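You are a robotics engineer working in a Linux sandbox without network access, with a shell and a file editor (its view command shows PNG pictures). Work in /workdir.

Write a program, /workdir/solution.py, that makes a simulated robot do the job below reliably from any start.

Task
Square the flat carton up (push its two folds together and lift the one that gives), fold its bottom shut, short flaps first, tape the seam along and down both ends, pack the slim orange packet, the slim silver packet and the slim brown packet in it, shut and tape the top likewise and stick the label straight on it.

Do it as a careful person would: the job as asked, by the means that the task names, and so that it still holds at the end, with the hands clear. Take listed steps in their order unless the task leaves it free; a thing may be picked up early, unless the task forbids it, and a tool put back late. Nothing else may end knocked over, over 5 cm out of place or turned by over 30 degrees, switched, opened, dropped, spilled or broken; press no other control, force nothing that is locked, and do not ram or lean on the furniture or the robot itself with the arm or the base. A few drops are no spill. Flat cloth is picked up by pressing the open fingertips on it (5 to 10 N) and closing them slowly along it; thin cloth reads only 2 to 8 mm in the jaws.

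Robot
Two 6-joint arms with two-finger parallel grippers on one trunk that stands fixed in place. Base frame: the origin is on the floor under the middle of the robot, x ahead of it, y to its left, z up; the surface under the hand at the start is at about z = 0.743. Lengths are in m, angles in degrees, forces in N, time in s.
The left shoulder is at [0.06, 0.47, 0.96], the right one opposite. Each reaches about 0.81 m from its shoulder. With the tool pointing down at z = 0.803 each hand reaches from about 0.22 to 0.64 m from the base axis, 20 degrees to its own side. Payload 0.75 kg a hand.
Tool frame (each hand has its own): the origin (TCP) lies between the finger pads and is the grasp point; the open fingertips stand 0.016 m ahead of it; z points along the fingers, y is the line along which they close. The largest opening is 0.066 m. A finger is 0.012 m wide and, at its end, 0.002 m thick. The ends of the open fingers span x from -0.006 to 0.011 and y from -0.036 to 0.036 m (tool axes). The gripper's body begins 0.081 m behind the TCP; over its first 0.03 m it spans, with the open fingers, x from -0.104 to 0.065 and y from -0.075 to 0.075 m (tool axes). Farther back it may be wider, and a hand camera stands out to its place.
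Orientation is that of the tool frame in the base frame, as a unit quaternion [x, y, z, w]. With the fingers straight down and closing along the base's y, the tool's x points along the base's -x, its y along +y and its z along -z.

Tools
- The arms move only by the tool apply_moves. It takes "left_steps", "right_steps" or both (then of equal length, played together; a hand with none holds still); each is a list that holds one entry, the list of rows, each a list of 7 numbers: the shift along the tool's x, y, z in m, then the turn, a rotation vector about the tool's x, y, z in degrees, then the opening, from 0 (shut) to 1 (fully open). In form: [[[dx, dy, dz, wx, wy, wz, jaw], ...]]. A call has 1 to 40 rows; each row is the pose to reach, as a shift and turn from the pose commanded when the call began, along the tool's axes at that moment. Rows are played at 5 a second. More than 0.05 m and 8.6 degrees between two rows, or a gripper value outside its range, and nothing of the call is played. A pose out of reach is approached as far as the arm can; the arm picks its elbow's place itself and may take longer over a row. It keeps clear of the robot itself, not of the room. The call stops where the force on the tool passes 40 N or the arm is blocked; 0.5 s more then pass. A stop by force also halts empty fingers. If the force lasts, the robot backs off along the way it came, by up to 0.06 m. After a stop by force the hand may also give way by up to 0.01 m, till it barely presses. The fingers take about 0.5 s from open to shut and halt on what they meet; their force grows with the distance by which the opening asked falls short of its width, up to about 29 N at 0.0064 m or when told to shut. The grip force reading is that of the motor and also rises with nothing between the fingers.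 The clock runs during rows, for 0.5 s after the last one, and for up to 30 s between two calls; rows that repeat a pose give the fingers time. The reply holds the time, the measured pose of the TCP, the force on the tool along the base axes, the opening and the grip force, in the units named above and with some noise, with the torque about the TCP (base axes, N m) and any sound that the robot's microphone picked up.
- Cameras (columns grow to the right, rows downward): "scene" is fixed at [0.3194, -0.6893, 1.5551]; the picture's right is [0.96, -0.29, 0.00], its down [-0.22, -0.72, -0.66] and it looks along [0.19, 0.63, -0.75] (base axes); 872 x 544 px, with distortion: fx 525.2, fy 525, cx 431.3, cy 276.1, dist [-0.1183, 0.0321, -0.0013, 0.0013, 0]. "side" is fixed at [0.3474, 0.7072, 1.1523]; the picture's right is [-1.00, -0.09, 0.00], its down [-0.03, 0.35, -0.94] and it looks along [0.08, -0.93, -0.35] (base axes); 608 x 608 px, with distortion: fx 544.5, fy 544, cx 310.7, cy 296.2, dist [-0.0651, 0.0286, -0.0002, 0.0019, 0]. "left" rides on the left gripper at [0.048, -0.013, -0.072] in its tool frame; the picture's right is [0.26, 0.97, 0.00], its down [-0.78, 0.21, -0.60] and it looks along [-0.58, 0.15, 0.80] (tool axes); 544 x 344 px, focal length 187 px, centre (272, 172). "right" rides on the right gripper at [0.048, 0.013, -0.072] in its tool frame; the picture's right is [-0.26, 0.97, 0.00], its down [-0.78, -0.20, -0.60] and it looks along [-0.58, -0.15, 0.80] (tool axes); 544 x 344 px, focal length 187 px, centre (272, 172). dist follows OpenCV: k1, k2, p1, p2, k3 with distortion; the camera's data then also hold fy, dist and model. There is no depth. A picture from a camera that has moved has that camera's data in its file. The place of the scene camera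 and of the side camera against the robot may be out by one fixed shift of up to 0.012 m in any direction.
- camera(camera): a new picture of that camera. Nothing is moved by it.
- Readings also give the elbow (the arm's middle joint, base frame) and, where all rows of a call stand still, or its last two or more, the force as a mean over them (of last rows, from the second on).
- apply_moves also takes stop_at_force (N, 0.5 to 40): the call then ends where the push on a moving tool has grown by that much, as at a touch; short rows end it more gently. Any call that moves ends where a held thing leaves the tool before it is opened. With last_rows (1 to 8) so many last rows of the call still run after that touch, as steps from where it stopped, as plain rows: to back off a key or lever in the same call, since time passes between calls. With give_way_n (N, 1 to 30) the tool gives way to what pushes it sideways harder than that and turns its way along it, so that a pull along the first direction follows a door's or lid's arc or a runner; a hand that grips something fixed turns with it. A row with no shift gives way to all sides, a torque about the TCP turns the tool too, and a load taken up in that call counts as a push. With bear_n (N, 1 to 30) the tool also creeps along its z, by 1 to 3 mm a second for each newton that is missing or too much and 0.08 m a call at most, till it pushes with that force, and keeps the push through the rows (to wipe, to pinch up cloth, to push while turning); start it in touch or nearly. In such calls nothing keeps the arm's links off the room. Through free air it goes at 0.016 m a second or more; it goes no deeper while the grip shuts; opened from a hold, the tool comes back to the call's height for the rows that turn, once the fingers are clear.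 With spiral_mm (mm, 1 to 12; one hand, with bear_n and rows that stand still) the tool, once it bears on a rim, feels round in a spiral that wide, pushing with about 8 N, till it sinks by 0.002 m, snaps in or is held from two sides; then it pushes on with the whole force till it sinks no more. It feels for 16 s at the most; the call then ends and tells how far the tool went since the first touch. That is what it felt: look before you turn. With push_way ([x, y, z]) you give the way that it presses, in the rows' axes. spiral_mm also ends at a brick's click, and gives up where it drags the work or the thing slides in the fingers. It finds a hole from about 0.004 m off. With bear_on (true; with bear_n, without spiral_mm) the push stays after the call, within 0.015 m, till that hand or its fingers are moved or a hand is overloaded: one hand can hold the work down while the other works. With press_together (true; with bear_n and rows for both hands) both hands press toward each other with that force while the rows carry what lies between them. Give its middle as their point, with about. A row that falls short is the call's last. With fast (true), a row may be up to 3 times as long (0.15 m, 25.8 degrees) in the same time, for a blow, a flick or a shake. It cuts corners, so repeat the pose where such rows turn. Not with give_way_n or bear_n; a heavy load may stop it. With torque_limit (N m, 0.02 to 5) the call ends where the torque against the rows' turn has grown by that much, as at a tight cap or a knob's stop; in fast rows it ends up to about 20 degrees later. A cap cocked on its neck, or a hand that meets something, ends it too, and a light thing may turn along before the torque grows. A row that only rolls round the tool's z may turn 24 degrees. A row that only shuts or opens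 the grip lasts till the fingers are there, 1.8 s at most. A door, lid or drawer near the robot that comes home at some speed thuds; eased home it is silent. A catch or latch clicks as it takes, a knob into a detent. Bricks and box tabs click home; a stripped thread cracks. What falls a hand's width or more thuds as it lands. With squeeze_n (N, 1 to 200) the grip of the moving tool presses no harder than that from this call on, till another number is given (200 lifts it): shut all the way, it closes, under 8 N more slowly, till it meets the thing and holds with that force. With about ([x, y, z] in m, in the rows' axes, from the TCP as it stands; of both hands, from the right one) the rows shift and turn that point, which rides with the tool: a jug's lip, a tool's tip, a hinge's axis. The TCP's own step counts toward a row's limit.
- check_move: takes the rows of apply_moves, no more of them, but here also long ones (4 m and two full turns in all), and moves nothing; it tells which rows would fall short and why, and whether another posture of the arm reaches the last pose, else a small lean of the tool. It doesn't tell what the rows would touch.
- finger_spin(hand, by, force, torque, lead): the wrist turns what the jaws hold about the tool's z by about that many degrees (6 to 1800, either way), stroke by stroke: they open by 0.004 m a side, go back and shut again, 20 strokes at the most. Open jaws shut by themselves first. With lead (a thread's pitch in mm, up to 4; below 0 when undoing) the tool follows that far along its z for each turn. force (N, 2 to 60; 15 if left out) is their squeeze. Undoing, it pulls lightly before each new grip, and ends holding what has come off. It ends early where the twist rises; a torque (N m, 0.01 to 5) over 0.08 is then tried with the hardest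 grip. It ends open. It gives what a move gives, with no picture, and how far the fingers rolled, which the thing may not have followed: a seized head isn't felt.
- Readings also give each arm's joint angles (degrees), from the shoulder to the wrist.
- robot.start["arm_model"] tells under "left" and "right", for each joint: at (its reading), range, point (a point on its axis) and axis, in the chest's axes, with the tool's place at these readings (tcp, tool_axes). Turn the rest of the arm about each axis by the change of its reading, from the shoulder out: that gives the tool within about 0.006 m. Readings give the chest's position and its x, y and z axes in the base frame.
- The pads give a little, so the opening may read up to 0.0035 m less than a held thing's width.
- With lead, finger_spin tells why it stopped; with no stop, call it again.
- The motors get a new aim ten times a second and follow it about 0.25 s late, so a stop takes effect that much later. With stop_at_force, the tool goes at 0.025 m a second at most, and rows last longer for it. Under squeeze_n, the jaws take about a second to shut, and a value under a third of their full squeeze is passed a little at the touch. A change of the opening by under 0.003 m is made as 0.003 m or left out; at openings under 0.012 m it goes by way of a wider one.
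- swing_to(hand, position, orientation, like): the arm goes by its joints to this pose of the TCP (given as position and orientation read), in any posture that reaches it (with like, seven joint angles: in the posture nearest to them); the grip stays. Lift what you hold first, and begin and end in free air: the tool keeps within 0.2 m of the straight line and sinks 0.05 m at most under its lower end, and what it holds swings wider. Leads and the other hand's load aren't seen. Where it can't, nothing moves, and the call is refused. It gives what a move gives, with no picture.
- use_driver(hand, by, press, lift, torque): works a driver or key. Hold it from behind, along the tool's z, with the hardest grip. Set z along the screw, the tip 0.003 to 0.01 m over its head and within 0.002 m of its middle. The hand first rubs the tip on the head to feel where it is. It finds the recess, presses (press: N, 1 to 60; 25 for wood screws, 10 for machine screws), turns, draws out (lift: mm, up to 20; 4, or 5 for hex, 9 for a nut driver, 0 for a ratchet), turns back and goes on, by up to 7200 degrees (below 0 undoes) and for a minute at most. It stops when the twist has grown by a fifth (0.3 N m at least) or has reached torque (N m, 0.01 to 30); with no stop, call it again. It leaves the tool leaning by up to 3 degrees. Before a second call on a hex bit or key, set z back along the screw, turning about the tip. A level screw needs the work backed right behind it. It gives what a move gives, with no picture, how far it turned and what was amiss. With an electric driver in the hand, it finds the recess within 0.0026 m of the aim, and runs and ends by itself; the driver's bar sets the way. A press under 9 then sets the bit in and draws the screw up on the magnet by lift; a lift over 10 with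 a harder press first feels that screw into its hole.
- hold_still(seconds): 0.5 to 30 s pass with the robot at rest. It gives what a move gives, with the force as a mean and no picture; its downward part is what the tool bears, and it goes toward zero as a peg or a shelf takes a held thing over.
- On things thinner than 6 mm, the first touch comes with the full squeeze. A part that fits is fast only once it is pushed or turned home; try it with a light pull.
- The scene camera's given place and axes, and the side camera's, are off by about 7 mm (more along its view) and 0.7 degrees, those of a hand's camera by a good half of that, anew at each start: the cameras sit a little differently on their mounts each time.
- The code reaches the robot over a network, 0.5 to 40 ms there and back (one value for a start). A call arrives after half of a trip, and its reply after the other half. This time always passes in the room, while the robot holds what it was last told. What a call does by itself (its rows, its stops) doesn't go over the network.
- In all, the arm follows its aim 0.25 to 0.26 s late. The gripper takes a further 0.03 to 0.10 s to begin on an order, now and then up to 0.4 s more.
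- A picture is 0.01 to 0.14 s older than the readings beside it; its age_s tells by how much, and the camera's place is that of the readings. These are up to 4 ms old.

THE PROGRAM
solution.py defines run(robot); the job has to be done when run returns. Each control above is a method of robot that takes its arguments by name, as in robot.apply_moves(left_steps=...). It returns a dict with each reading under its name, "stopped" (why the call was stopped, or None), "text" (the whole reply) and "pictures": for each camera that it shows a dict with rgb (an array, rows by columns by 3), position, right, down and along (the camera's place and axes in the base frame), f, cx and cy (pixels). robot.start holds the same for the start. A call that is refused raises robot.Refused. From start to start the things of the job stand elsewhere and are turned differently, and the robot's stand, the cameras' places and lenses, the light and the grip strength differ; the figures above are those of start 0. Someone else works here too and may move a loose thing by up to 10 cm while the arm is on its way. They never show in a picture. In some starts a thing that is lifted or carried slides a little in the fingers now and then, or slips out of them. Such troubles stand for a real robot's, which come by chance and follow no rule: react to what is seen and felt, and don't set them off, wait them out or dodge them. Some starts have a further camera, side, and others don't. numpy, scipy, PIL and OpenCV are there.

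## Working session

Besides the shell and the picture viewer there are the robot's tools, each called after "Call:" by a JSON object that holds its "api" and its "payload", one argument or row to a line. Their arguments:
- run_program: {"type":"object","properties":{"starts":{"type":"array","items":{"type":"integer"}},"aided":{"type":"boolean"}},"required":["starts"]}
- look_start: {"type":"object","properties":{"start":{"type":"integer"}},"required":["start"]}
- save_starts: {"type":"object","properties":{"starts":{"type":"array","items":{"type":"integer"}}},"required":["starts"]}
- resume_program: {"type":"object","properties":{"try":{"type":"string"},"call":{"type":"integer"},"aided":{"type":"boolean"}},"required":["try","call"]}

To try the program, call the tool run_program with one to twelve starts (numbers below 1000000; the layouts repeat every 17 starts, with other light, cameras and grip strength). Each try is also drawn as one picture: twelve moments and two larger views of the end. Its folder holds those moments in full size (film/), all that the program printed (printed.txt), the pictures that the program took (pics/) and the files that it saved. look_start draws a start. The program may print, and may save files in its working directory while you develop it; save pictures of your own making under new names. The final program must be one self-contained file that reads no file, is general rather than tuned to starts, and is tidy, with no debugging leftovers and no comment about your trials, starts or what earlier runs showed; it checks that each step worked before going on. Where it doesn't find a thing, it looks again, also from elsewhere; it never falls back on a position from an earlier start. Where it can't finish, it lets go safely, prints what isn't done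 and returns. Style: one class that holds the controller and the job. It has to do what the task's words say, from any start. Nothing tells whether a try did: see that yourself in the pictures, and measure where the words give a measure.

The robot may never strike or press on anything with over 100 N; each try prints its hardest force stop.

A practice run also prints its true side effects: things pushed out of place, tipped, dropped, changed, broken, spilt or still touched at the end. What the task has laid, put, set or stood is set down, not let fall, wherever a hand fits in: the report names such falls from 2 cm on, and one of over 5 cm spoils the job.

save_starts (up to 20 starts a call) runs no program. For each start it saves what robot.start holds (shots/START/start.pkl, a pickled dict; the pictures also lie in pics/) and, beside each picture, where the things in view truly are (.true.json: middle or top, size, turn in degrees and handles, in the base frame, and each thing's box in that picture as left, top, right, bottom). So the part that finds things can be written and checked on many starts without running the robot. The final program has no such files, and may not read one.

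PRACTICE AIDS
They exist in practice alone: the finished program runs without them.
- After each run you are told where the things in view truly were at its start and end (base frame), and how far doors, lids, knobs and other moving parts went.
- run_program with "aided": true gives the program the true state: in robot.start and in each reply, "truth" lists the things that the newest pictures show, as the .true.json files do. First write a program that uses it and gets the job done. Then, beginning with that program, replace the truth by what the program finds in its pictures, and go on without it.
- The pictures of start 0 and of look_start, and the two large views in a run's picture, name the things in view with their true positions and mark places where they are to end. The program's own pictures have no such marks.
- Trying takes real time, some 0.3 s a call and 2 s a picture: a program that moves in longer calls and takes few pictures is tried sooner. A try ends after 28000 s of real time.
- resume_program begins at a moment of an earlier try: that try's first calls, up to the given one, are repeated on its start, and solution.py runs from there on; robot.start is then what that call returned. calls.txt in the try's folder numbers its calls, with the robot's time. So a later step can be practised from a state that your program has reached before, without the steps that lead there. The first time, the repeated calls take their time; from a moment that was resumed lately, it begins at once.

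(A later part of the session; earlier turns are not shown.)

```bash
cd /workdir/dev; cp sol.py sol_071.py; ls; wc -l sol.py; cat exp.py; cat stub.py; cat devrun.py
```

```text
L
__pycache__
brief.sh
cal.pkl
cal2.py
cal3.py
cal4.py
camfits.pkl
cm.py
col.py
core.py
core2.py
crop.py
dbx.py
devrun.py
dry.py
e1.py
ed.py
exp.py
exp_full.py
exp_tape2.py
fit_cam.py
fit_cam2.py
fit_cam3.py
fit_cam4.py
fit_k.py
fit_servo.py
full.py
gm.py
gs.py
gs2.py
gu.py
ib.py
ib2.py
last.sh
lay.py
mc.py
montage.py
off.py
outs.sh
park.py
pd.py
pd2.py
pd3.py
pd4.py
pd5.py
pd6.py
pdry.sh
pk.py
pk2.py
py
sf.py
show.py
show2.py
sol.py
sol_039.py
sol_045.py
sol_050.py
sol_055.py
sol_063.py
sol_066.py
sol_069.py
sol_071.py
stub.py
t1.py
t2.py
t3.py
t4.py
t5.py
tools.py
top.py
tp.py
tr.py
tt.py
1541 sol.py
from devrun import *
def run(robot): Dev(robot).go()
import sys, traceback
def run(robot):
    sys.path.insert(0,'/workdir/dev')
    src=open('/workdir/dev/exp.py').read()
    open('exp_used.py','w').write(src)
    g={}
    out=sys.stdout; sys.stdout=open('out.txt','w',buffering=1)
    try:
        exec(compile(src,'exp.py','exec'),g)
        g['run'](robot)
    except Exception:
        print('EXC',[f'{f.name}:{f.lineno}' for f in traceback.extract_tb(sys.exc_info()[2])][2:],traceback.format_exc().splitlines()[-1][:200]); print(traceback.format_exc()[-80:],file=out)
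    sys.stdout=out
"""dev wrapper round sol.CartonPacker: logging, truth comparison, checkpoints"""
import sys,os,re,pickle,time,traceback,types; sys.path.insert(0,'/workdir/dev')
import numpy as np
src=open('/workdir/dev/sol.py').read(); sol=types.ModuleType('sol'); exec(compile(src,'/workdir/dev/sol.py','exec'),sol.__dict__); globals().update({k:v for k,v in sol.__dict__.items() if k[0]!='_' and k!='run'})
np.set_printoptions(precision=3,suppress=True,linewidth=200,legacy='1.25')
f0=lambda a,k=0:','.join('%.*f'%(k,x) for x in a)
class Dev(CartonPacker):
    def __init__(s,robot,state=None):
        CartonPacker.__init__(s,robot); s.n=0; s.T={}
        if state: s.__dict__.update(pickle.load(open('/workdir/runs/%s/state_%d.pkl'%state,'rb')))
        s.fake=robot.__class__.__name__=='Fake'; s.note(robot.start); globals()['logf']=open('log.txt','w',buffering=1); open('sol_used.py','w').write(src)
    def note(s,r):
        for t in r.get('truth') or []: s.T[t['name']]=t
    def save(s,tag=''):
        pickle.dump({k:v for k,v in s.__dict__.items() if k not in('robot','reading','logf','fake') and not callable(v)},open(f'state_{s.n}.pkl','wb')); print('CK',s.n,tag,'t',s.reading['time_s'],s.ang())
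    def ang(s):
        T=s.T
        if 'flat carton' not in T: return ''
        g=lambda n:'%.0f'%T['flat carton '+n]['now'] if 'flat carton '+n in T else '?'; t=T['flat carton']
        return f"c {f0(t['centre'],3)} y{t['yaw']:.0f} t{t['tilt']} w{g('left wall')} "+' '.join(e[0]+','.join(g(f'{n} {e} flap') for n in('left','right','front','back')) for e in('bottom','top'))
    def call(s,control,**kw):
        if s.room: return s.reading
        s.n+=1; r=CartonPacker.call(s,control,**kw); s.note(r)
        st=[f for f in traceback.extract_stack() if f.filename.endswith('sol.py') and f.name not in('play','call','<listcomp>')]
        where=' '.join(f'{f.name}:{f.lineno}' for f in st[-2:-1])+' '+(st[-1].name if st else '')
        extra=[l for l in r['text'].split('\n') if not re.match(r'(left_|right_|chest|time_s|taken|stops so far|(left|right) joints allow)',l)]
        if control=='camera':
            pickle.dump(dict(name=kw['camera'],pic=r['pictures'][kw['camera']],reading={k:v for k,v in s.reading.items() if k not in('pictures','truth')},T=dict(s.T),cal=(s.zero_error,s.mount_error,s.cast)),open(f'v{s.n:03d}.pkl','wb')) if not s.fake else 0
            print(s.n,where,kw['camera'],file=logf)
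        else:
            print(s.n,where,*[f"| {h[0]} e {f0((s.tool(h)-s.goal(h))[:3,3]*1000)} F {f0(r[h+'_wrist_force'])} w{s.width(h)*1000:.0f}" for h in HANDS if h+'_steps' in kw],'|',s.ang(),*extra,file=logf)
        for l in extra:
            if 'heard: rip' not in l: print('   >>',s.n,where,l[:200])
        return r
    def order(s,h,q):
        T=CartonPacker.order(s,h,q); return tool_pose(h,q) if s.fake else T
    def rehearse(s,step,options,*a):
        f=step.__func__; twins=[]
        def g(self,*b): self.why={}; f(self,*b); twins.append(self)
        c,r=CartonPacker.rehearse(s,types.MethodType(g,s),options,*a); T={h:twins[list(options).index(c[h])] for h in HANDS}
        print('  >',f.__name__,*[x for x in a if np.ndim(x)==0],list(c.values()),*[T[h].why[h] for h in HANDS if T[h].room[h]<.5],'room',*['%.1f'%T[h].room[h] for h in HANDS]); return c,r
    def blame(s,h,t):
        s.why[h]='%s@%s %s'%(h[0],[f.lineno for f in traceback.extract_stack() if f.filename.endswith('sol.py') and f.name not in('move','travel','solve','play','press','settle','grip')][-1],t)
    def solve(s,h,T):
        old=s.room and s.room[h]; q=CartonPacker.solve(s,h,T)
        if s.room and s.room[h]<old: s.blame(h,'far')
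        return q
    def play(s,paths,**k):
        old=s.room and dict(s.room); CartonPacker.play(s,paths,**k)
        for h in paths if s.room else []:
            if s.room[h]<min(old[h],.5):
                q=min(paths[h],key=lambda q:s.room_at(h,q)); m=np.minimum(q-s.zero_error[h]-JOINT_MIN,JOINT_MAX-q+s.zero_error[h])/JOINT_SPARE
                s.blame(h,'jump' if s.room_at(h,q)>s.room[h]+1e-6 else f'q{m.argmin()+1}' if m.min()<s.room[h]+1e-6 else 'obst')
    def true_box(s):
        t=s.T['flat carton']; F=pose([*t['centre'][:2],s.box[2,3]],turn(Z,t['yaw']))
        return min([shift(*s.offset[:2])@F@shift(0,k*.0865)@turn(Z,a) for k in(-1,1) for a in(0,180)],key=lambda B:gap(B,s.box)[0]+gap(B,s.box)[1]/1000)
    def find_box(s):
        if s.fake or s.room: return 0
        s.best=-1; d=CartonPacker.find_box(s); B=s.true_box(); print('  box',s.n,'moved %.0f'%(d*1000),'err',f0((s.box-B)[:2,3]*1000),'%.1f'%(heading(s.box)-heading(B)),'score %.2f'%s.best,'at',f0(s.box[:2,3],3),round(heading(s.box))); return d
    def adjust(s,flat,views):
        F,a=CartonPacker.adjust(s,flat,views); s.offset=F[:3,3]-s.T['flat carton']['centre']+[0,0,.0017]; print('  adjust',round(a,2),s.vs_flat(F),*[f0(s.zero_error[h],1) for h in HANDS]); return F,a
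    def vs_flat(s,F):
        t=s.T.get('flat carton')
        return t and f"err {f0((F[:3,3]-t['centre']+[0,0,.0017])*1000)} {heading(F)-t['yaw']:.1f}"
    def search(s,*a,**k):
        r=CartonPacker.search(s,*a,**k); s.best=max(getattr(s,'best',-1),r[1]); s.scores=getattr(s,'scores',[])[-3:]+[r[1]]; return r
    def find_lying(s,skews):
        if s.fake or s.room: return 0
        s.best=-1; d=CartonPacker.find_lying(s,skews); print('  lying',s.n,s.vs_flat(s.flat),'skew',s.skew,'score %.2f'%s.best); return d
    def true_on_table(s,name,z=0,spin=0):
        t=s.T[name]; return pose([*np.add(t['centre'],s.offset)[:2],s.table+z],turn(Z,t['yaw']+spin))
    def true_gun(s): return s.true_on_table('red tape gun',.023)@shift(-.058,-.018 if s.T['red tape gun']['tilt']<90 else .018)
    def slide_gun(s,goal,grip):
        CartonPacker.slide_gun(s,goal,grip)
        if s.fake and not s.room: t=s.T['red tape gun']; t['centre'][:2]=at(goal,(.058,.018,0))[:2]; t['yaw']=heading(goal)
    def find_gun(s,*a):
        if s.fake: s.lay_gun(s.true_gun()); return 0
        s.best=-1; s.support=0; d=CartonPacker.find_gun(s,*a); E=inverse(s.true_gun())@s.gun; print('  gun',s.n,'moved %.0f'%(d*1000),'err',f0(E[:2,3]*1000),'%.1f'%heading(E),'score',f0(s.scores[-len(a[-1]):],2),s.support,'tilt',s.T['red tape gun']['tilt']); return d
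    def fit(s,*a,**k):
        r=CartonPacker.fit(s,*a,**k); s.support=max(r[1],getattr(s,'support',0)); return r
    def held_gun(s):
        from core2 import gun_truth
        g=shift(-.058,-.018,.023); return pose(s.offset)@gun_truth(s.T['red tape gun'],s.tool('right')@inverse(s.hold))@g
    def measure_hold(s):
        if s.room or s.fake: return
        s.support=0; CartonPacker.measure_hold(s); G=s.held_gun(); M=s.tool('right')@inverse(s.hold)
        print('  hold',s.n,f0(s.hold[:3,3]*1000),'sag %.0f'%np.degrees(np.arctan2(s.hold[0,2],-s.hold[2,2])),'roller err',f0((at(inverse(G)@M,ROLLER)-ROLLER)*1000),'rot',f0(rotation_vector(inverse(G)@M),1),'n',s.support)
    def roll(s,*st):
        for x in st:
            CartonPacker.roll(s,x)
            if not(s.room or s.fake): print('    roller',x,f0(at(inverse(s.true_box()@shift(z=HINGE))@s.held_gun(),ROLLER)*1000),file=logf)
    cheat=False
    def find_packet(s,c,views,reach,yaws):
        G=s.true_on_table(f'slim {c} packet'); old=s.packet
        if s.fake: s.packet=G; return 0
        s.best=-1
        try: d=CartonPacker.find_packet(s,c,views,reach,yaws)
        except RuntimeError:
            if not s.cheat: print('  packet',c,'not seen %.2f'%s.best); raise
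        E=inverse(G)@s.packet; print('  packet',c,s.n,'err',f0(E[:2,3]*1000),'%.0f'%((heading(E)+90)%180-90),'score %.2f'%s.best)
        if s.cheat: s.packet=min(G,G@turn(Z,180),key=lambda P:gap(P,old)[1])
        return gap(old,s.packet)[0]
    def rake(s,*a):
        CartonPacker.rake(s,*a)
        if s.fake and not s.room:
            t=min([t for t in s.T.values() if 'packet' in t['name']],key=lambda t:np.linalg.norm(t['centre']-s.packet[:3,3])); t['centre'][:2]=(s.packet[:3,3]-.07*s.packet[:3,1]*np.sign(s.packet[0,1]))[:2]
    def find_label(s,views,reach):
        G=s.true_on_table('label',.075,90); s.best=-1
        if s.fake: s.pinpoint=lambda *a:(G,1)
        d=CartonPacker.find_label(s,views,reach); E=inverse(G)@s.label; print('  label',s.n,'err',f0(E[:2,3]*1000),'%.1f'%heading(E),'score %.2f'%s.best); return d
    def tape_marks(s,top,views):
        m=CartonPacker.tape_marks(s,top,views)|s.fake; print('  tape',s.n,''.join('.#'[int(x)] for x in m)); return m
    def stands(s):
        if s.fake: s.rise(.33); s.stand_by(s.spot[:3,3]+.1*Z,.33); return True
        s.scores=[]; r=CartonPacker.stands(s); print('  stands',r,f0(s.scores,2)); return r
    def bottom_up(s):
        if s.fake: s.view_box(); return not s.flaps_up
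        return CartonPacker.bottom_up(s)
    def find_packed(s,c):
        if s.fake: s.pinpoint=lambda *a:(s.floor()@shift(0,.05*(1 if c=='orange' else -1)),1)
        s.best=-1; r=CartonPacker.find_packed(s,c); B=inverse(s.true_box()); t=s.T[f'slim {c} packet']
        print('  inbox',s.n,c,'score %.2f'%(0 if s.fake else s.scores[-1]),'seen',f0(at(inverse(s.box),s.packet[:3,3])[:2]*1000),'true',f0(at(B,np.add(t['centre'],s.offset))*1000),'%.0f'%((t['yaw']-heading(s.box)+90)%180-90)); return r
    def is_labelled(s):
        if s.fake: s.view_box(); s.asked=getattr(s,'asked',0)+1; return s.asked>1
        r=CartonPacker.is_labelled(s); t=s.T['label']; print('  labelled',s.n,r,'score %.2f'%s.scores[-1],'true',f0(at(inverse(s.true_box()),np.add(t['centre'],s.offset))*1000),'%.0f'%((t['yaw']-heading(s.true_box()))%180-90)); return r
    def check_lying(s):
        r=CartonPacker.check_lying(s)
        if s.fake:
            s.skew=26 if s.skew<10 else 86
            if s.skew>80: s.flat=s.flat@shift(.047)
        return s.skew
    def succeeds(s,name,step,*a):
        def g(*a):
            try: step(*a)
            except Exception as e: print('!!',s.n,[f'{f.name}:{f.lineno}' for f in traceback.extract_tb(e.__traceback__) if f.filename.endswith('sol.py') and f.name not in('perform','require','play')],s.ang()); raise
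        if s.fake: step(*a); return True
        return CartonPacker.succeeds(s,name,g,*a)
    def go(s,first=0,last=99):
        if s.fake and not first:
            from fit_cam import flat_truth
            F=flat_truth(s.T); s.sight_flat=lambda:(s.park(.18),s.park(.67),(F,[]))[2]; s.balance=lambda *a:0; s.adjust=lambda *a:(F,1); s.cast={}; s.offset=np.zeros(3)
        if s.fake: s.look=lambda *a:[]
        for k,step in list(enumerate(s.steps()))[first:last+1]:
            if not s.achieve(*step): print('GAVE UP',k); return
            s.save(f'{k}:{step[1].__name__}')
    def require(s,c,t):
        if not(s.fake and 'fingers' in t): CartonPacker.require(s,c,t)
def resumed(robot,run):
    """find the checkpoint of that run number whose time matches"""
    import glob
    for f in glob.glob(f'/workdir/runs/{run}_start*/out.txt'):
        for l in open(f):
            m=re.match(r'CK (\d+) (\d+):\S+ t ([\d.]+)',l)
            if m and abs(float(m[3])-robot.start['time_s'])<.16: return Dev(robot,(f.split('/')[-2],int(m[1]))),int(m[2])+1
    raise Exception('no checkpoint at %s'%robot.start['time_s'])
```

```bash
cd /workdir/dev; sed -n 1,355p sol.py
```

```text
"""Set up a flat carton, tape its bottom, pack it, tape its top and label it.

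Lengths are in m, angles in degrees, forces in N; poses are 4 x 4 matrices in the base frame.
"""
import copy
import itertools

import cv2
import numpy as np
from scipy.optimize import least_squares
from scipy.spatial.transform import Rotation

HANDS = ("left", "right")
SIDE = {"left": 1, "right": -1}
X, Y, Z = np.eye(3)

# The arms: link lengths, joint limits, and how their soft joints yield.
UPPER_ARM, FOREARM, HAND_LENGTH, ELBOW_CROOK = 0.3059, 0.300, 0.1998, 11.23
JOINT_MIN = np.array([-174, -103, 24, -174, 4, -174])
JOINT_MAX = np.array([174, 69.5, 177, 174, 125, 174])
JOINT_SPARE = np.array([3, 3, 14, 20, 11, 10])
JOINT_SENSE = {"left": np.array([-1, 1, 1, -1, 1, -1]), "right": np.ones(6)}
SHOULDER = {hand: np.array([0.06, 0.47 * SIDE[hand], 0.96]) for hand in HANDS}
FRICTION_LAG = np.array([0.2, 0.68, 0.47, 0.24, 0.18, 0.35])
YIELD_PER_NM = np.array([0.68, 0.28, 0.38, 0.72, 0.15, 4.5])
SAG_PER_LEVER = np.array([[0, 0, 0, 0], [3.3, 1.7, 1.0, 0.2], [0, 1.7, 0.7, 0],
                          [0, 0, 2.5, 1.3], [0, 0, 1.6, 0.6], [0, 0, 0, -0.8]])
FINGERTIP = np.array([0.003, 0, 0.016])
OPENING = 0.066
HAND_BODY = np.array([*itertools.product((-0.03, 0.03), (-0.075, -0.03, 0.03, 0.075), (-0.081, -0.11)),
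                      *itertools.product((-0.11, -0.07, 0.066), (-0.021, 0.021), (-0.09, -0.125)),
                      *itertools.product((-0.035, 0.035), (-0.035, 0.035), (-0.16, -0.23)),
                      *((0, side * y, z) for side in (-1, 1) for y, z in ((0.055, -0.02), (0.073, -0.05)))])

# The carton, from its middle: outer half length and width, flap hinge, shut face, end of the open flaps.
HALF_LENGTH, HALF_WIDTH, HINGE, TAPED, RIM = 0.123, 0.088, 0.051, 0.053, 0.136
BOARD_TINT = np.array([0.23, 0.33])
GLARE = {"orange": 0.4, "brown": 0.2, "silver": 0.8, "white": 1, "pale": 0.5}
ON_THE_LEVEL = (30, 30, 0, 0, 0, 10)
LEANS = (10, 15, 5, 20, 0, -10, -20, 25, 30, 35, 40, 45)
FLAP_GRIPS = tuple(itertools.product((15, 0, 30, -15, -30), (0, 180), (0, -0.05)))
SIDE_GRIPS = tuple(itertools.product((12, 17, 22), (10, 20, 30, 40), (0, 25, -25)))
GUN_GRIPS = tuple(itertools.product((0, -0.065), (0, 20, -20), (0, 15, 30, -15, -30, 50), (180, 0)))
PACKET_GRIPS = tuple(itertools.product((0, 0.015, 0.03), (0, 180, 170, 190), (20, 24, 28)))
LOOKOUTS = {"left": ((0.3, 0.23, 0), (0.36, 0.35, 0.03), (0.44, 0.24, 0.08)),
            "right": ((0.4, -0.3, 0.04), (0.36, -0.5, 0.05), (0.46, -0.45, 0.09))}
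NEARBY = np.arange(-0.13, 0.131, 0.01)


# ---------------------------------------------------------------- geometry

def sin(angle):
    return np.sin(np.radians(angle))


def cos(angle):
    return np.cos(np.radians(angle))


def unit(vectors):
    vectors = np.asarray(vectors, float)
    return vectors / (np.linalg.norm(vectors, axis=-1, keepdims=True) + 1e-12)


def pose(position=(0, 0, 0), axes=np.eye(3)):
    result = np.eye(4)
    result[:3, :3], result[:3, 3] = axes[:3, :3], position
    return result


def shift(x=0.0, y=0.0, z=0.0):
    return pose((x, y, z))


def turn(axis, angle=1.0):
    return pose(axes=cv2.Rodrigues(np.radians(angle) * np.asarray(axis, float))[0])


def nudge(six):
    """A small displacement given as a shift in mm and a rotation vector in degrees."""
    return pose(six[:3] / 1000, turn(six[3:]))


def inverse(frame):
    return pose(-frame[:3, :3].T @ frame[:3, 3], frame[:3, :3].T)


def at(frame, points):
    return np.asarray(points, float) @ frame[:3, :3].T + frame[:3, 3]


def aim(z_way, x_way):
    """The orientation with its z along z_way and its x as near to x_way as can be."""
    z_way = unit(z_way)
    y_way = unit(np.cross(z_way, x_way))
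    return pose(axes=np.stack([np.cross(y_way, z_way), y_way, z_way], axis=1))


def heading(frame):
    return np.degrees(np.arctan2(frame[1, 0], frame[0, 0]))


def rotation_vector(frame):
    return Rotation.from_matrix(frame[:3, :3]).as_rotvec(degrees=True)


def gap(first, second):
    """Distance and angle between two poses."""
    step = inverse(first) @ second
    return np.linalg.norm(step[:3, 3]), np.linalg.norm(rotation_vector(step))


def blend(first, second, share):
    axes = first @ turn(rotation_vector(inverse(first) @ second), share)
    return pose(first[:3, 3] * (1 - share) + second[:3, 3] * share, axes)


def block(xs, ys, zs):
    return np.array(list(itertools.product(xs, ys, zs)), float)


def tip_at(frame, point, axes, finger=0):
    """The tool pose that puts the fingertips (or one open finger, +1 or -1) at a frame's point."""
    return frame @ pose(point, axes) @ pose(-FINGERTIP - finger * OPENING / 2 * Y)


# ---------------------------------------------------------------- kinematics

def arm_chain(hand, joints):
    """Tool pose, and a point and the axis of each joint."""
    q = joints * JOINT_SENSE[hand]
    waist = turn(Z, q[0])
    elbow = SHOULDER[hand] + UPPER_ARM * (waist @ turn(Y, q[1] + ELBOW_CROOK))[:3, 2]
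    forearm = waist @ turn(Y, q[1] + q[2]) @ turn(Z, q[3])
    wrist = elbow + FOREARM * forearm[:3, 2]
    tool = pose(wrist, forearm @ turn(Y, q[4]) @ turn(Z, q[5])) @ shift(z=HAND_LENGTH)
    points = np.array([SHOULDER[hand]] * 2 + [elbow] + [wrist] * 3)
    axes = np.array([Z, waist[:3, 1], waist[:3, 1], forearm[:3, 2], forearm[:3, 1], tool[:3, 2]])
    return tool, points, axes * JOINT_SENSE[hand][:, None]


def tool_pose(hand, joints):
    return arm_chain(hand, joints)[0]


def arm_joints(hand, tool):
    """Joint angles for a tool pose, limits aside; None beyond the arm's length."""
    wrist = tool[:3, 3] - HAND_LENGTH * tool[:3, 2] - SHOULDER[hand]
    span = np.linalg.norm(wrist)
    if not 0.05 < span < UPPER_ARM + FOREARM - 0.002:
        return None
    inner = np.degrees(np.arccos((UPPER_ARM**2 + FOREARM**2 - span**2) / (2 * UPPER_ARM * FOREARM)))
    rise = np.degrees(np.arccos((UPPER_ARM**2 + span**2 - FOREARM**2) / (2 * UPPER_ARM * span)))
    waist = np.degrees(np.arctan2(wrist[1], wrist[0]))
    shoulder = np.degrees(np.arccos(wrist[2] / span)) - rise - ELBOW_CROOK
    elbow = 180 - inner + ELBOW_CROOK
    rest = inverse(turn(Z, waist) @ turn(Y, shoulder + elbow)) @ tool
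    hand_angles = np.degrees([np.arctan2(rest[1, 2], rest[0, 2]), np.arccos(np.clip(rest[2, 2], -1, 1)),
                              np.arctan2(rest[2, 1], -rest[2, 0])])
    return np.array([waist, shoulder, elbow, *hand_angles]) * JOINT_SENSE[hand]


def arm_balls(hand, joints, opening):
    """Balls (x, y, z, radius) that enclose an arm."""
    tool, points, _ = arm_chain(hand, joints)
    rods = [(points[0] - 0.12 * Z, 0.09, points[0], 0.07), (points[0], 0.07, points[2], 0.08),
            (points[2], 0.06, points[3], 0.05), (points[3], 0.06, at(tool, -0.11 * Z), 0.05),
            (at(tool, (0, -0.06, -0.095)), 0.035, at(tool, (0, 0.06, -0.095)), 0.035),
            (at(tool, (-0.085, 0, -0.115)), 0.045, at(tool, (0.05, 0, -0.105)), 0.03)]
    rods += [(at(tool, FINGERTIP + side * opening / 2 * Y), 0.012,
              at(tool, (0, side * (opening / 2 + 0.025), -0.06)), 0.038) for side in (-1, 1)]
    return np.vstack([np.linspace([*a, r_a], [*b, r_b], 10) for a, r_a, b, r_b in rods])


# ---------------------------------------------------------------- pictures

def project(view, eye, points):
    """Pixel places of points; those behind the camera land far outside the picture."""
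    local = at(inverse(eye), points)
    depth = np.maximum(local[..., 2], 1e-3)
    x, y = local[..., 0] / depth, local[..., 1] / depth
    k1, k2, p1, p2, k3 = view["dist"]
    r2 = np.minimum(x * x + y * y, 2.0)
    gain = 1 + r2 * (k1 + r2 * (k2 + r2 * k3))
    bent = [x * gain + 2 * p1 * x * y + p2 * (r2 + 2 * x * x), y * gain + 2 * p2 * x * y + p1 * (r2 + 2 * y * y)]
    return np.stack(bent, axis=-1) * view["focus"] + view["centre"] + 1e5 * (local[..., 2:] < 1e-3)


def sample(image, pixels):
    """Bilinear values at a two-dimensional array of pixel places; 0 outside."""
    return cv2.remap(image, np.clip(pixels - 0.5, -9, 9999).astype(np.float32), None, cv2.INTER_LINEAR)


def outline(corners, eye, spacing=0.008):
    """Points along the silhouette of a convex body seen from eye, with their edges' and outward ways."""
    rays = corners - eye
    toward = np.clip(eye, corners.min(axis=0), corners.max(axis=0)) - eye + 1e-6
    flat = rays @ aim(toward, (0.3, 0.5, 0.8))[:3, :3]
    ring = corners[cv2.convexHull((flat[:, :2] / flat[:, 2:]).astype(np.float32), returnPoints=False)[:, 0]]
    points, along = [], []
    for start, end in zip(ring, np.roll(ring, 1, axis=0)):
        count = max(1, int(np.linalg.norm(end - start) / spacing))
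        points += [start + (end - start) * (k + 0.5) / count for k in range(count)]
        along += [unit(end - start)] * count
    points, along = np.array(points), np.array(along)
    out = unit(np.cross(along, points - eye))
    return points, along, out * np.sign(np.sum(out * (points - corners.mean(axis=0)), axis=1))[:, None]


def filled(mask):
    """A mask with each of its patches grown to its convex hull, over any highlight within."""
    result = np.zeros(mask.shape, np.uint8)
    for contour in cv2.findContours(mask.astype(np.uint8), cv2.RETR_EXTERNAL, cv2.CHAIN_APPROX_SIMPLE)[0]:
        cv2.fillConvexPoly(result, cv2.convexHull(contour), 1)
    return result > 0


def colour_map(view, colour):
    """+1 where a picture shows that colour, -1 where it shows another, 0 where the robot hides it."""
    if colour not in view:
        red, yellow, light = view["tint"][..., 0], view["tint"][..., 1], view["rgb"][..., 0]
        foil, warmth = (red > 0.33 + yellow / 5) & (yellow > 0.35 * red), red + yellow - view["table tint"]
        bright = light > min(232, 1.22 * view["table light"])
        tests = {
            "board": lambda: (yellow > 0.22) & (red > 0.12) & (red < np.minimum(yellow + 0.03, 0.35 + yellow / 4)),
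            "tape": lambda: (red < 0.58) & np.where(bright, yellow > red + 0.24, (yellow > 0.56) & (red > 0.3)),
            "red": lambda: (red > np.where(bright, 0.25, 0.45)) & (yellow < 0.3 * red),
            "orange": lambda: filled(foil & ((yellow > np.minimum(red + 0.1, 0.8)) | (light > view["table light"]))),
            "brown": lambda: foil & (yellow < np.minimum(red + 0.1, 0.8)),
            "silver": lambda: (warmth > 0.035) & (warmth < 0.2) & (light > 60) & ~view["robot"],
            "white": lambda: (warmth > 0.035) & (warmth < 0.25) & (light > 130),
            "pale": lambda: (warmth < 0.42) & ~view["robot"],
        }
        glare = bright & ((warmth < 0.2) | (light > 232))
        view[colour] = np.select([tests[colour](), glare, view["robot"]], np.float32([1, GLARE.get(colour, -1), 0]),
                                 np.float32(-1))
    return view[colour]


def likeness(view, eye, shape, frame, shifts, margin):
    """For each shift of a frame: how well, up to 1, a shape's colours end at its silhouette."""
    scores = []
    for corners, colour in shape:
        points, _, out = outline(corners, at(inverse(frame), eye[:3, 3]), 0.006 + margin)
        inside, outside = (sample(colour_map(view, colour), project(view, eye, shifts[:, None] + ring))
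                           for ring in at(frame, [points - margin * out, points + margin * out]))
        scores.append(inside - np.maximum(outside, 0))
    return np.maximum(np.hstack(scores).mean(axis=1), -0.1)


def edge_matches(view, eye, shape, frame, reach):
    """Pair silhouette points of a shape with the colour edges found within reach of them.

    Gives the points in the shape's frame, the edges' pixels, and their outward normals.
    """
    found = []
    for corners, colour in shape:
        points, along, out = outline(corners, at(inverse(frame), eye[:3, 3]))
        pixels, ahead, beside = (project(view, eye, at(frame, points + 0.001 * way)) for way in (0, along, out))
        normals = unit((ahead - pixels)[:, ::-1] * (1, -1))
        scale = np.sum((beside - pixels) * normals, axis=1) * 1000
        normals *= np.sign(scale)[:, None]
        limit = np.clip(reach * np.abs(scale), 2.5, 50)[:, None]
        steps = np.arange(-np.ceil(limit.max()) - 4, np.ceil(limit.max()) + 4.1, 0.5)
        probes = pixels[:, None] + steps[:, None] * normals[:, None]
        member, rgb = sample(colour_map(view, colour), probes), sample(view["rgb"], probes)
        contrast = np.linalg.norm(rgb[:, 6:-10] - rgb[:, 10:-6], axis=2)
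        border = (member[:, 4:-12] > 0) & (member[:, 13:-3] < -0.5) & (member[:, 16:] < -0.5)
        steps = steps[8:-8]
        score = contrast * border * (np.abs(steps) < limit) * (1 - 0.4 * np.abs(steps) / limit)
        best = np.clip(score.argmax(axis=1), 1, len(steps) - 2)
        rows = np.arange(len(best))
        before, peak, after = (contrast[rows, best + k] for k in (-1, 0, 1))
        offset = steps[best] + 0.25 * np.clip((after - before) / np.maximum(2 * peak - before - after, 1e-3), -1, 1)
        good = score[rows, best] > 8
        found.append((points[good], (pixels + offset[:, None] * normals)[good], normals[good]))
    return [np.vstack(column) for column in zip(*found)]


def misfit(view, eye, frame, matches):
    points, pixels, normals = matches
    return np.sum((project(view, eye, at(frame, points)) - pixels) * normals, axis=1)


# ---------------------------------------------------------------- shapes: lists of (convex body, colour)

TABLE_TOP = block(np.arange(0.34, 0.7, 0.02), np.arange(-0.2, 0.3, 0.02), (0.74,))

# The flat carton's frame lies under the middle of its lowest long wall, x toward the fold that gives.
FLAT_SHEET = [(block((-0.118, 0.288), (-RIM, RIM), (0.01,)), "board")]
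FLAT_FLAPS = [(np.array([(x, side * y, z) for x, z in ends for y in (0.06, rim)]), "board") for side in (-1, 1)
              for ends, rim in ((((-0.117, 0.0065), (0.04, 0.0114)), 0.1333),
                                (((0.06, 0.0125), (0.287, 0.0125)), 0.1363))]


def lying_tube(skew):
    """The carton on its side, its end walls at this angle to the table."""
    lean, height = 0.173 * cos(skew), 0.003 + 0.173 * sin(skew)
    ends = np.array([-HALF_LENGTH, HALF_LENGTH])
    return [(np.vstack([block(ends, (-RIM, RIM), (0,)), block(ends + lean, (-RIM, RIM), (height,))]), "board")]


def standing_box(below, flaps_up):
    """The carton on end, with all four upper flaps standing, only the two long ones, or none."""
    ends = (-HALF_LENGTH, HALF_LENGTH)
    shape = [(block(ends, (-HALF_WIDTH, HALF_WIDTH), (-below, RIM if flaps_up == 4 else HINGE)), "board")]
    if flaps_up == 2:
        shape += [(block(ends, (side * HALF_WIDTH,), (HINGE, RIM)), "board") for side in (-1, 1)]
    return shape


def disc(x, y, radius, zs):
    return np.array([(x + radius * cos(angle), y + radius * sin(angle), z) for angle in range(0, 360, 10) for z in zs])


# The tape gun's frame lies where the fingers take its handle, x toward its nose, z up while it lies on the table.
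# Its first two parts, the handle and the hub, show in any light; upside down, a plate hides most of the hub.
HUB = disc(0.094, 0.027, 0.038, (0.031,))
GUN = [(block((-0.094, 0.035), (-0.0095, 0.0095), (-0.009, 0.021)), "red"), (HUB, "red"),
       (disc(0.094, 0.027, 0.054, (-0.018, 0.03)), "tape")]
GUN_UPSIDE_DOWN = [(block((-0.094, 0.018), (-0.0095, 0.0095), (-0.009, 0.021)), "red"),
                   (HUB[HUB[:, 1] > 0.039] * (1, -1, 1), "red")]
GUN_HEIGHT, GUN_SAG = 0.023, 50
ROLLER = np.array([0.1995, -0.0325, 0.006])

# A packet's frame lies under its middle, the label's in its middle with the free end toward -x.
PACKET = np.vstack([block((-0.063, 0.063), (-0.025, 0.025), (0.0115,)),
                    block((-0.054, 0.054), (-0.021, 0.021), (0.002, 0.021))])
LABEL = block((-0.057, 0.057), (-0.038, 0.038), (0,))
LABEL_HEIGHT = 0.075
LABEL_PLACE = shift(0, -0.04, TAPED)


class CartonPacker:
    """The controller for the two soft arms and the cameras, and the job that they do."""

    def __init__(self, robot):
        self.robot = robot
        self.reading = robot.start
        self.fixed_cameras = [name for name in robot.start["pictures"] if name not in HANDS]
        self.zero_error = {hand: np.zeros(6) for hand in HANDS}
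        self.mount_error = {name: np.zeros(6) for name in (*HANDS, *self.fixed_cameras)}
        self.cast = {name: np.array([-0.03, 0.01]) for name in self.mount_error}
        self.jaw = {hand: 1.0 for hand in HANDS}
        self.ordered, self.target, self.trend, self.trim, self.push, self.pushing = {}, {}, {}, {}, {}, {}
        self.take_over()
        self.obstacles = {"stand": (shift(z=0.415), np.array([0.18, 0.65, 0.415]))}
        self.room = None        # while a step is rehearsed: the least room that each arm has had
        self.tries = 0          # how often the present step has failed
        self.way_back = {}      # for a hand that has lifted something: the poses by which it is set down again
        self.table = 0.74       # height of the table
        self.flat = None        # frame of the carton while it lies
        self.skew = 2.0         # angle of its walls while it lies
        self.box = None         # frame of the carton's middle once it stands, x along the seam
        self.flaps_up = 4       # how many of its upper flaps stand
```

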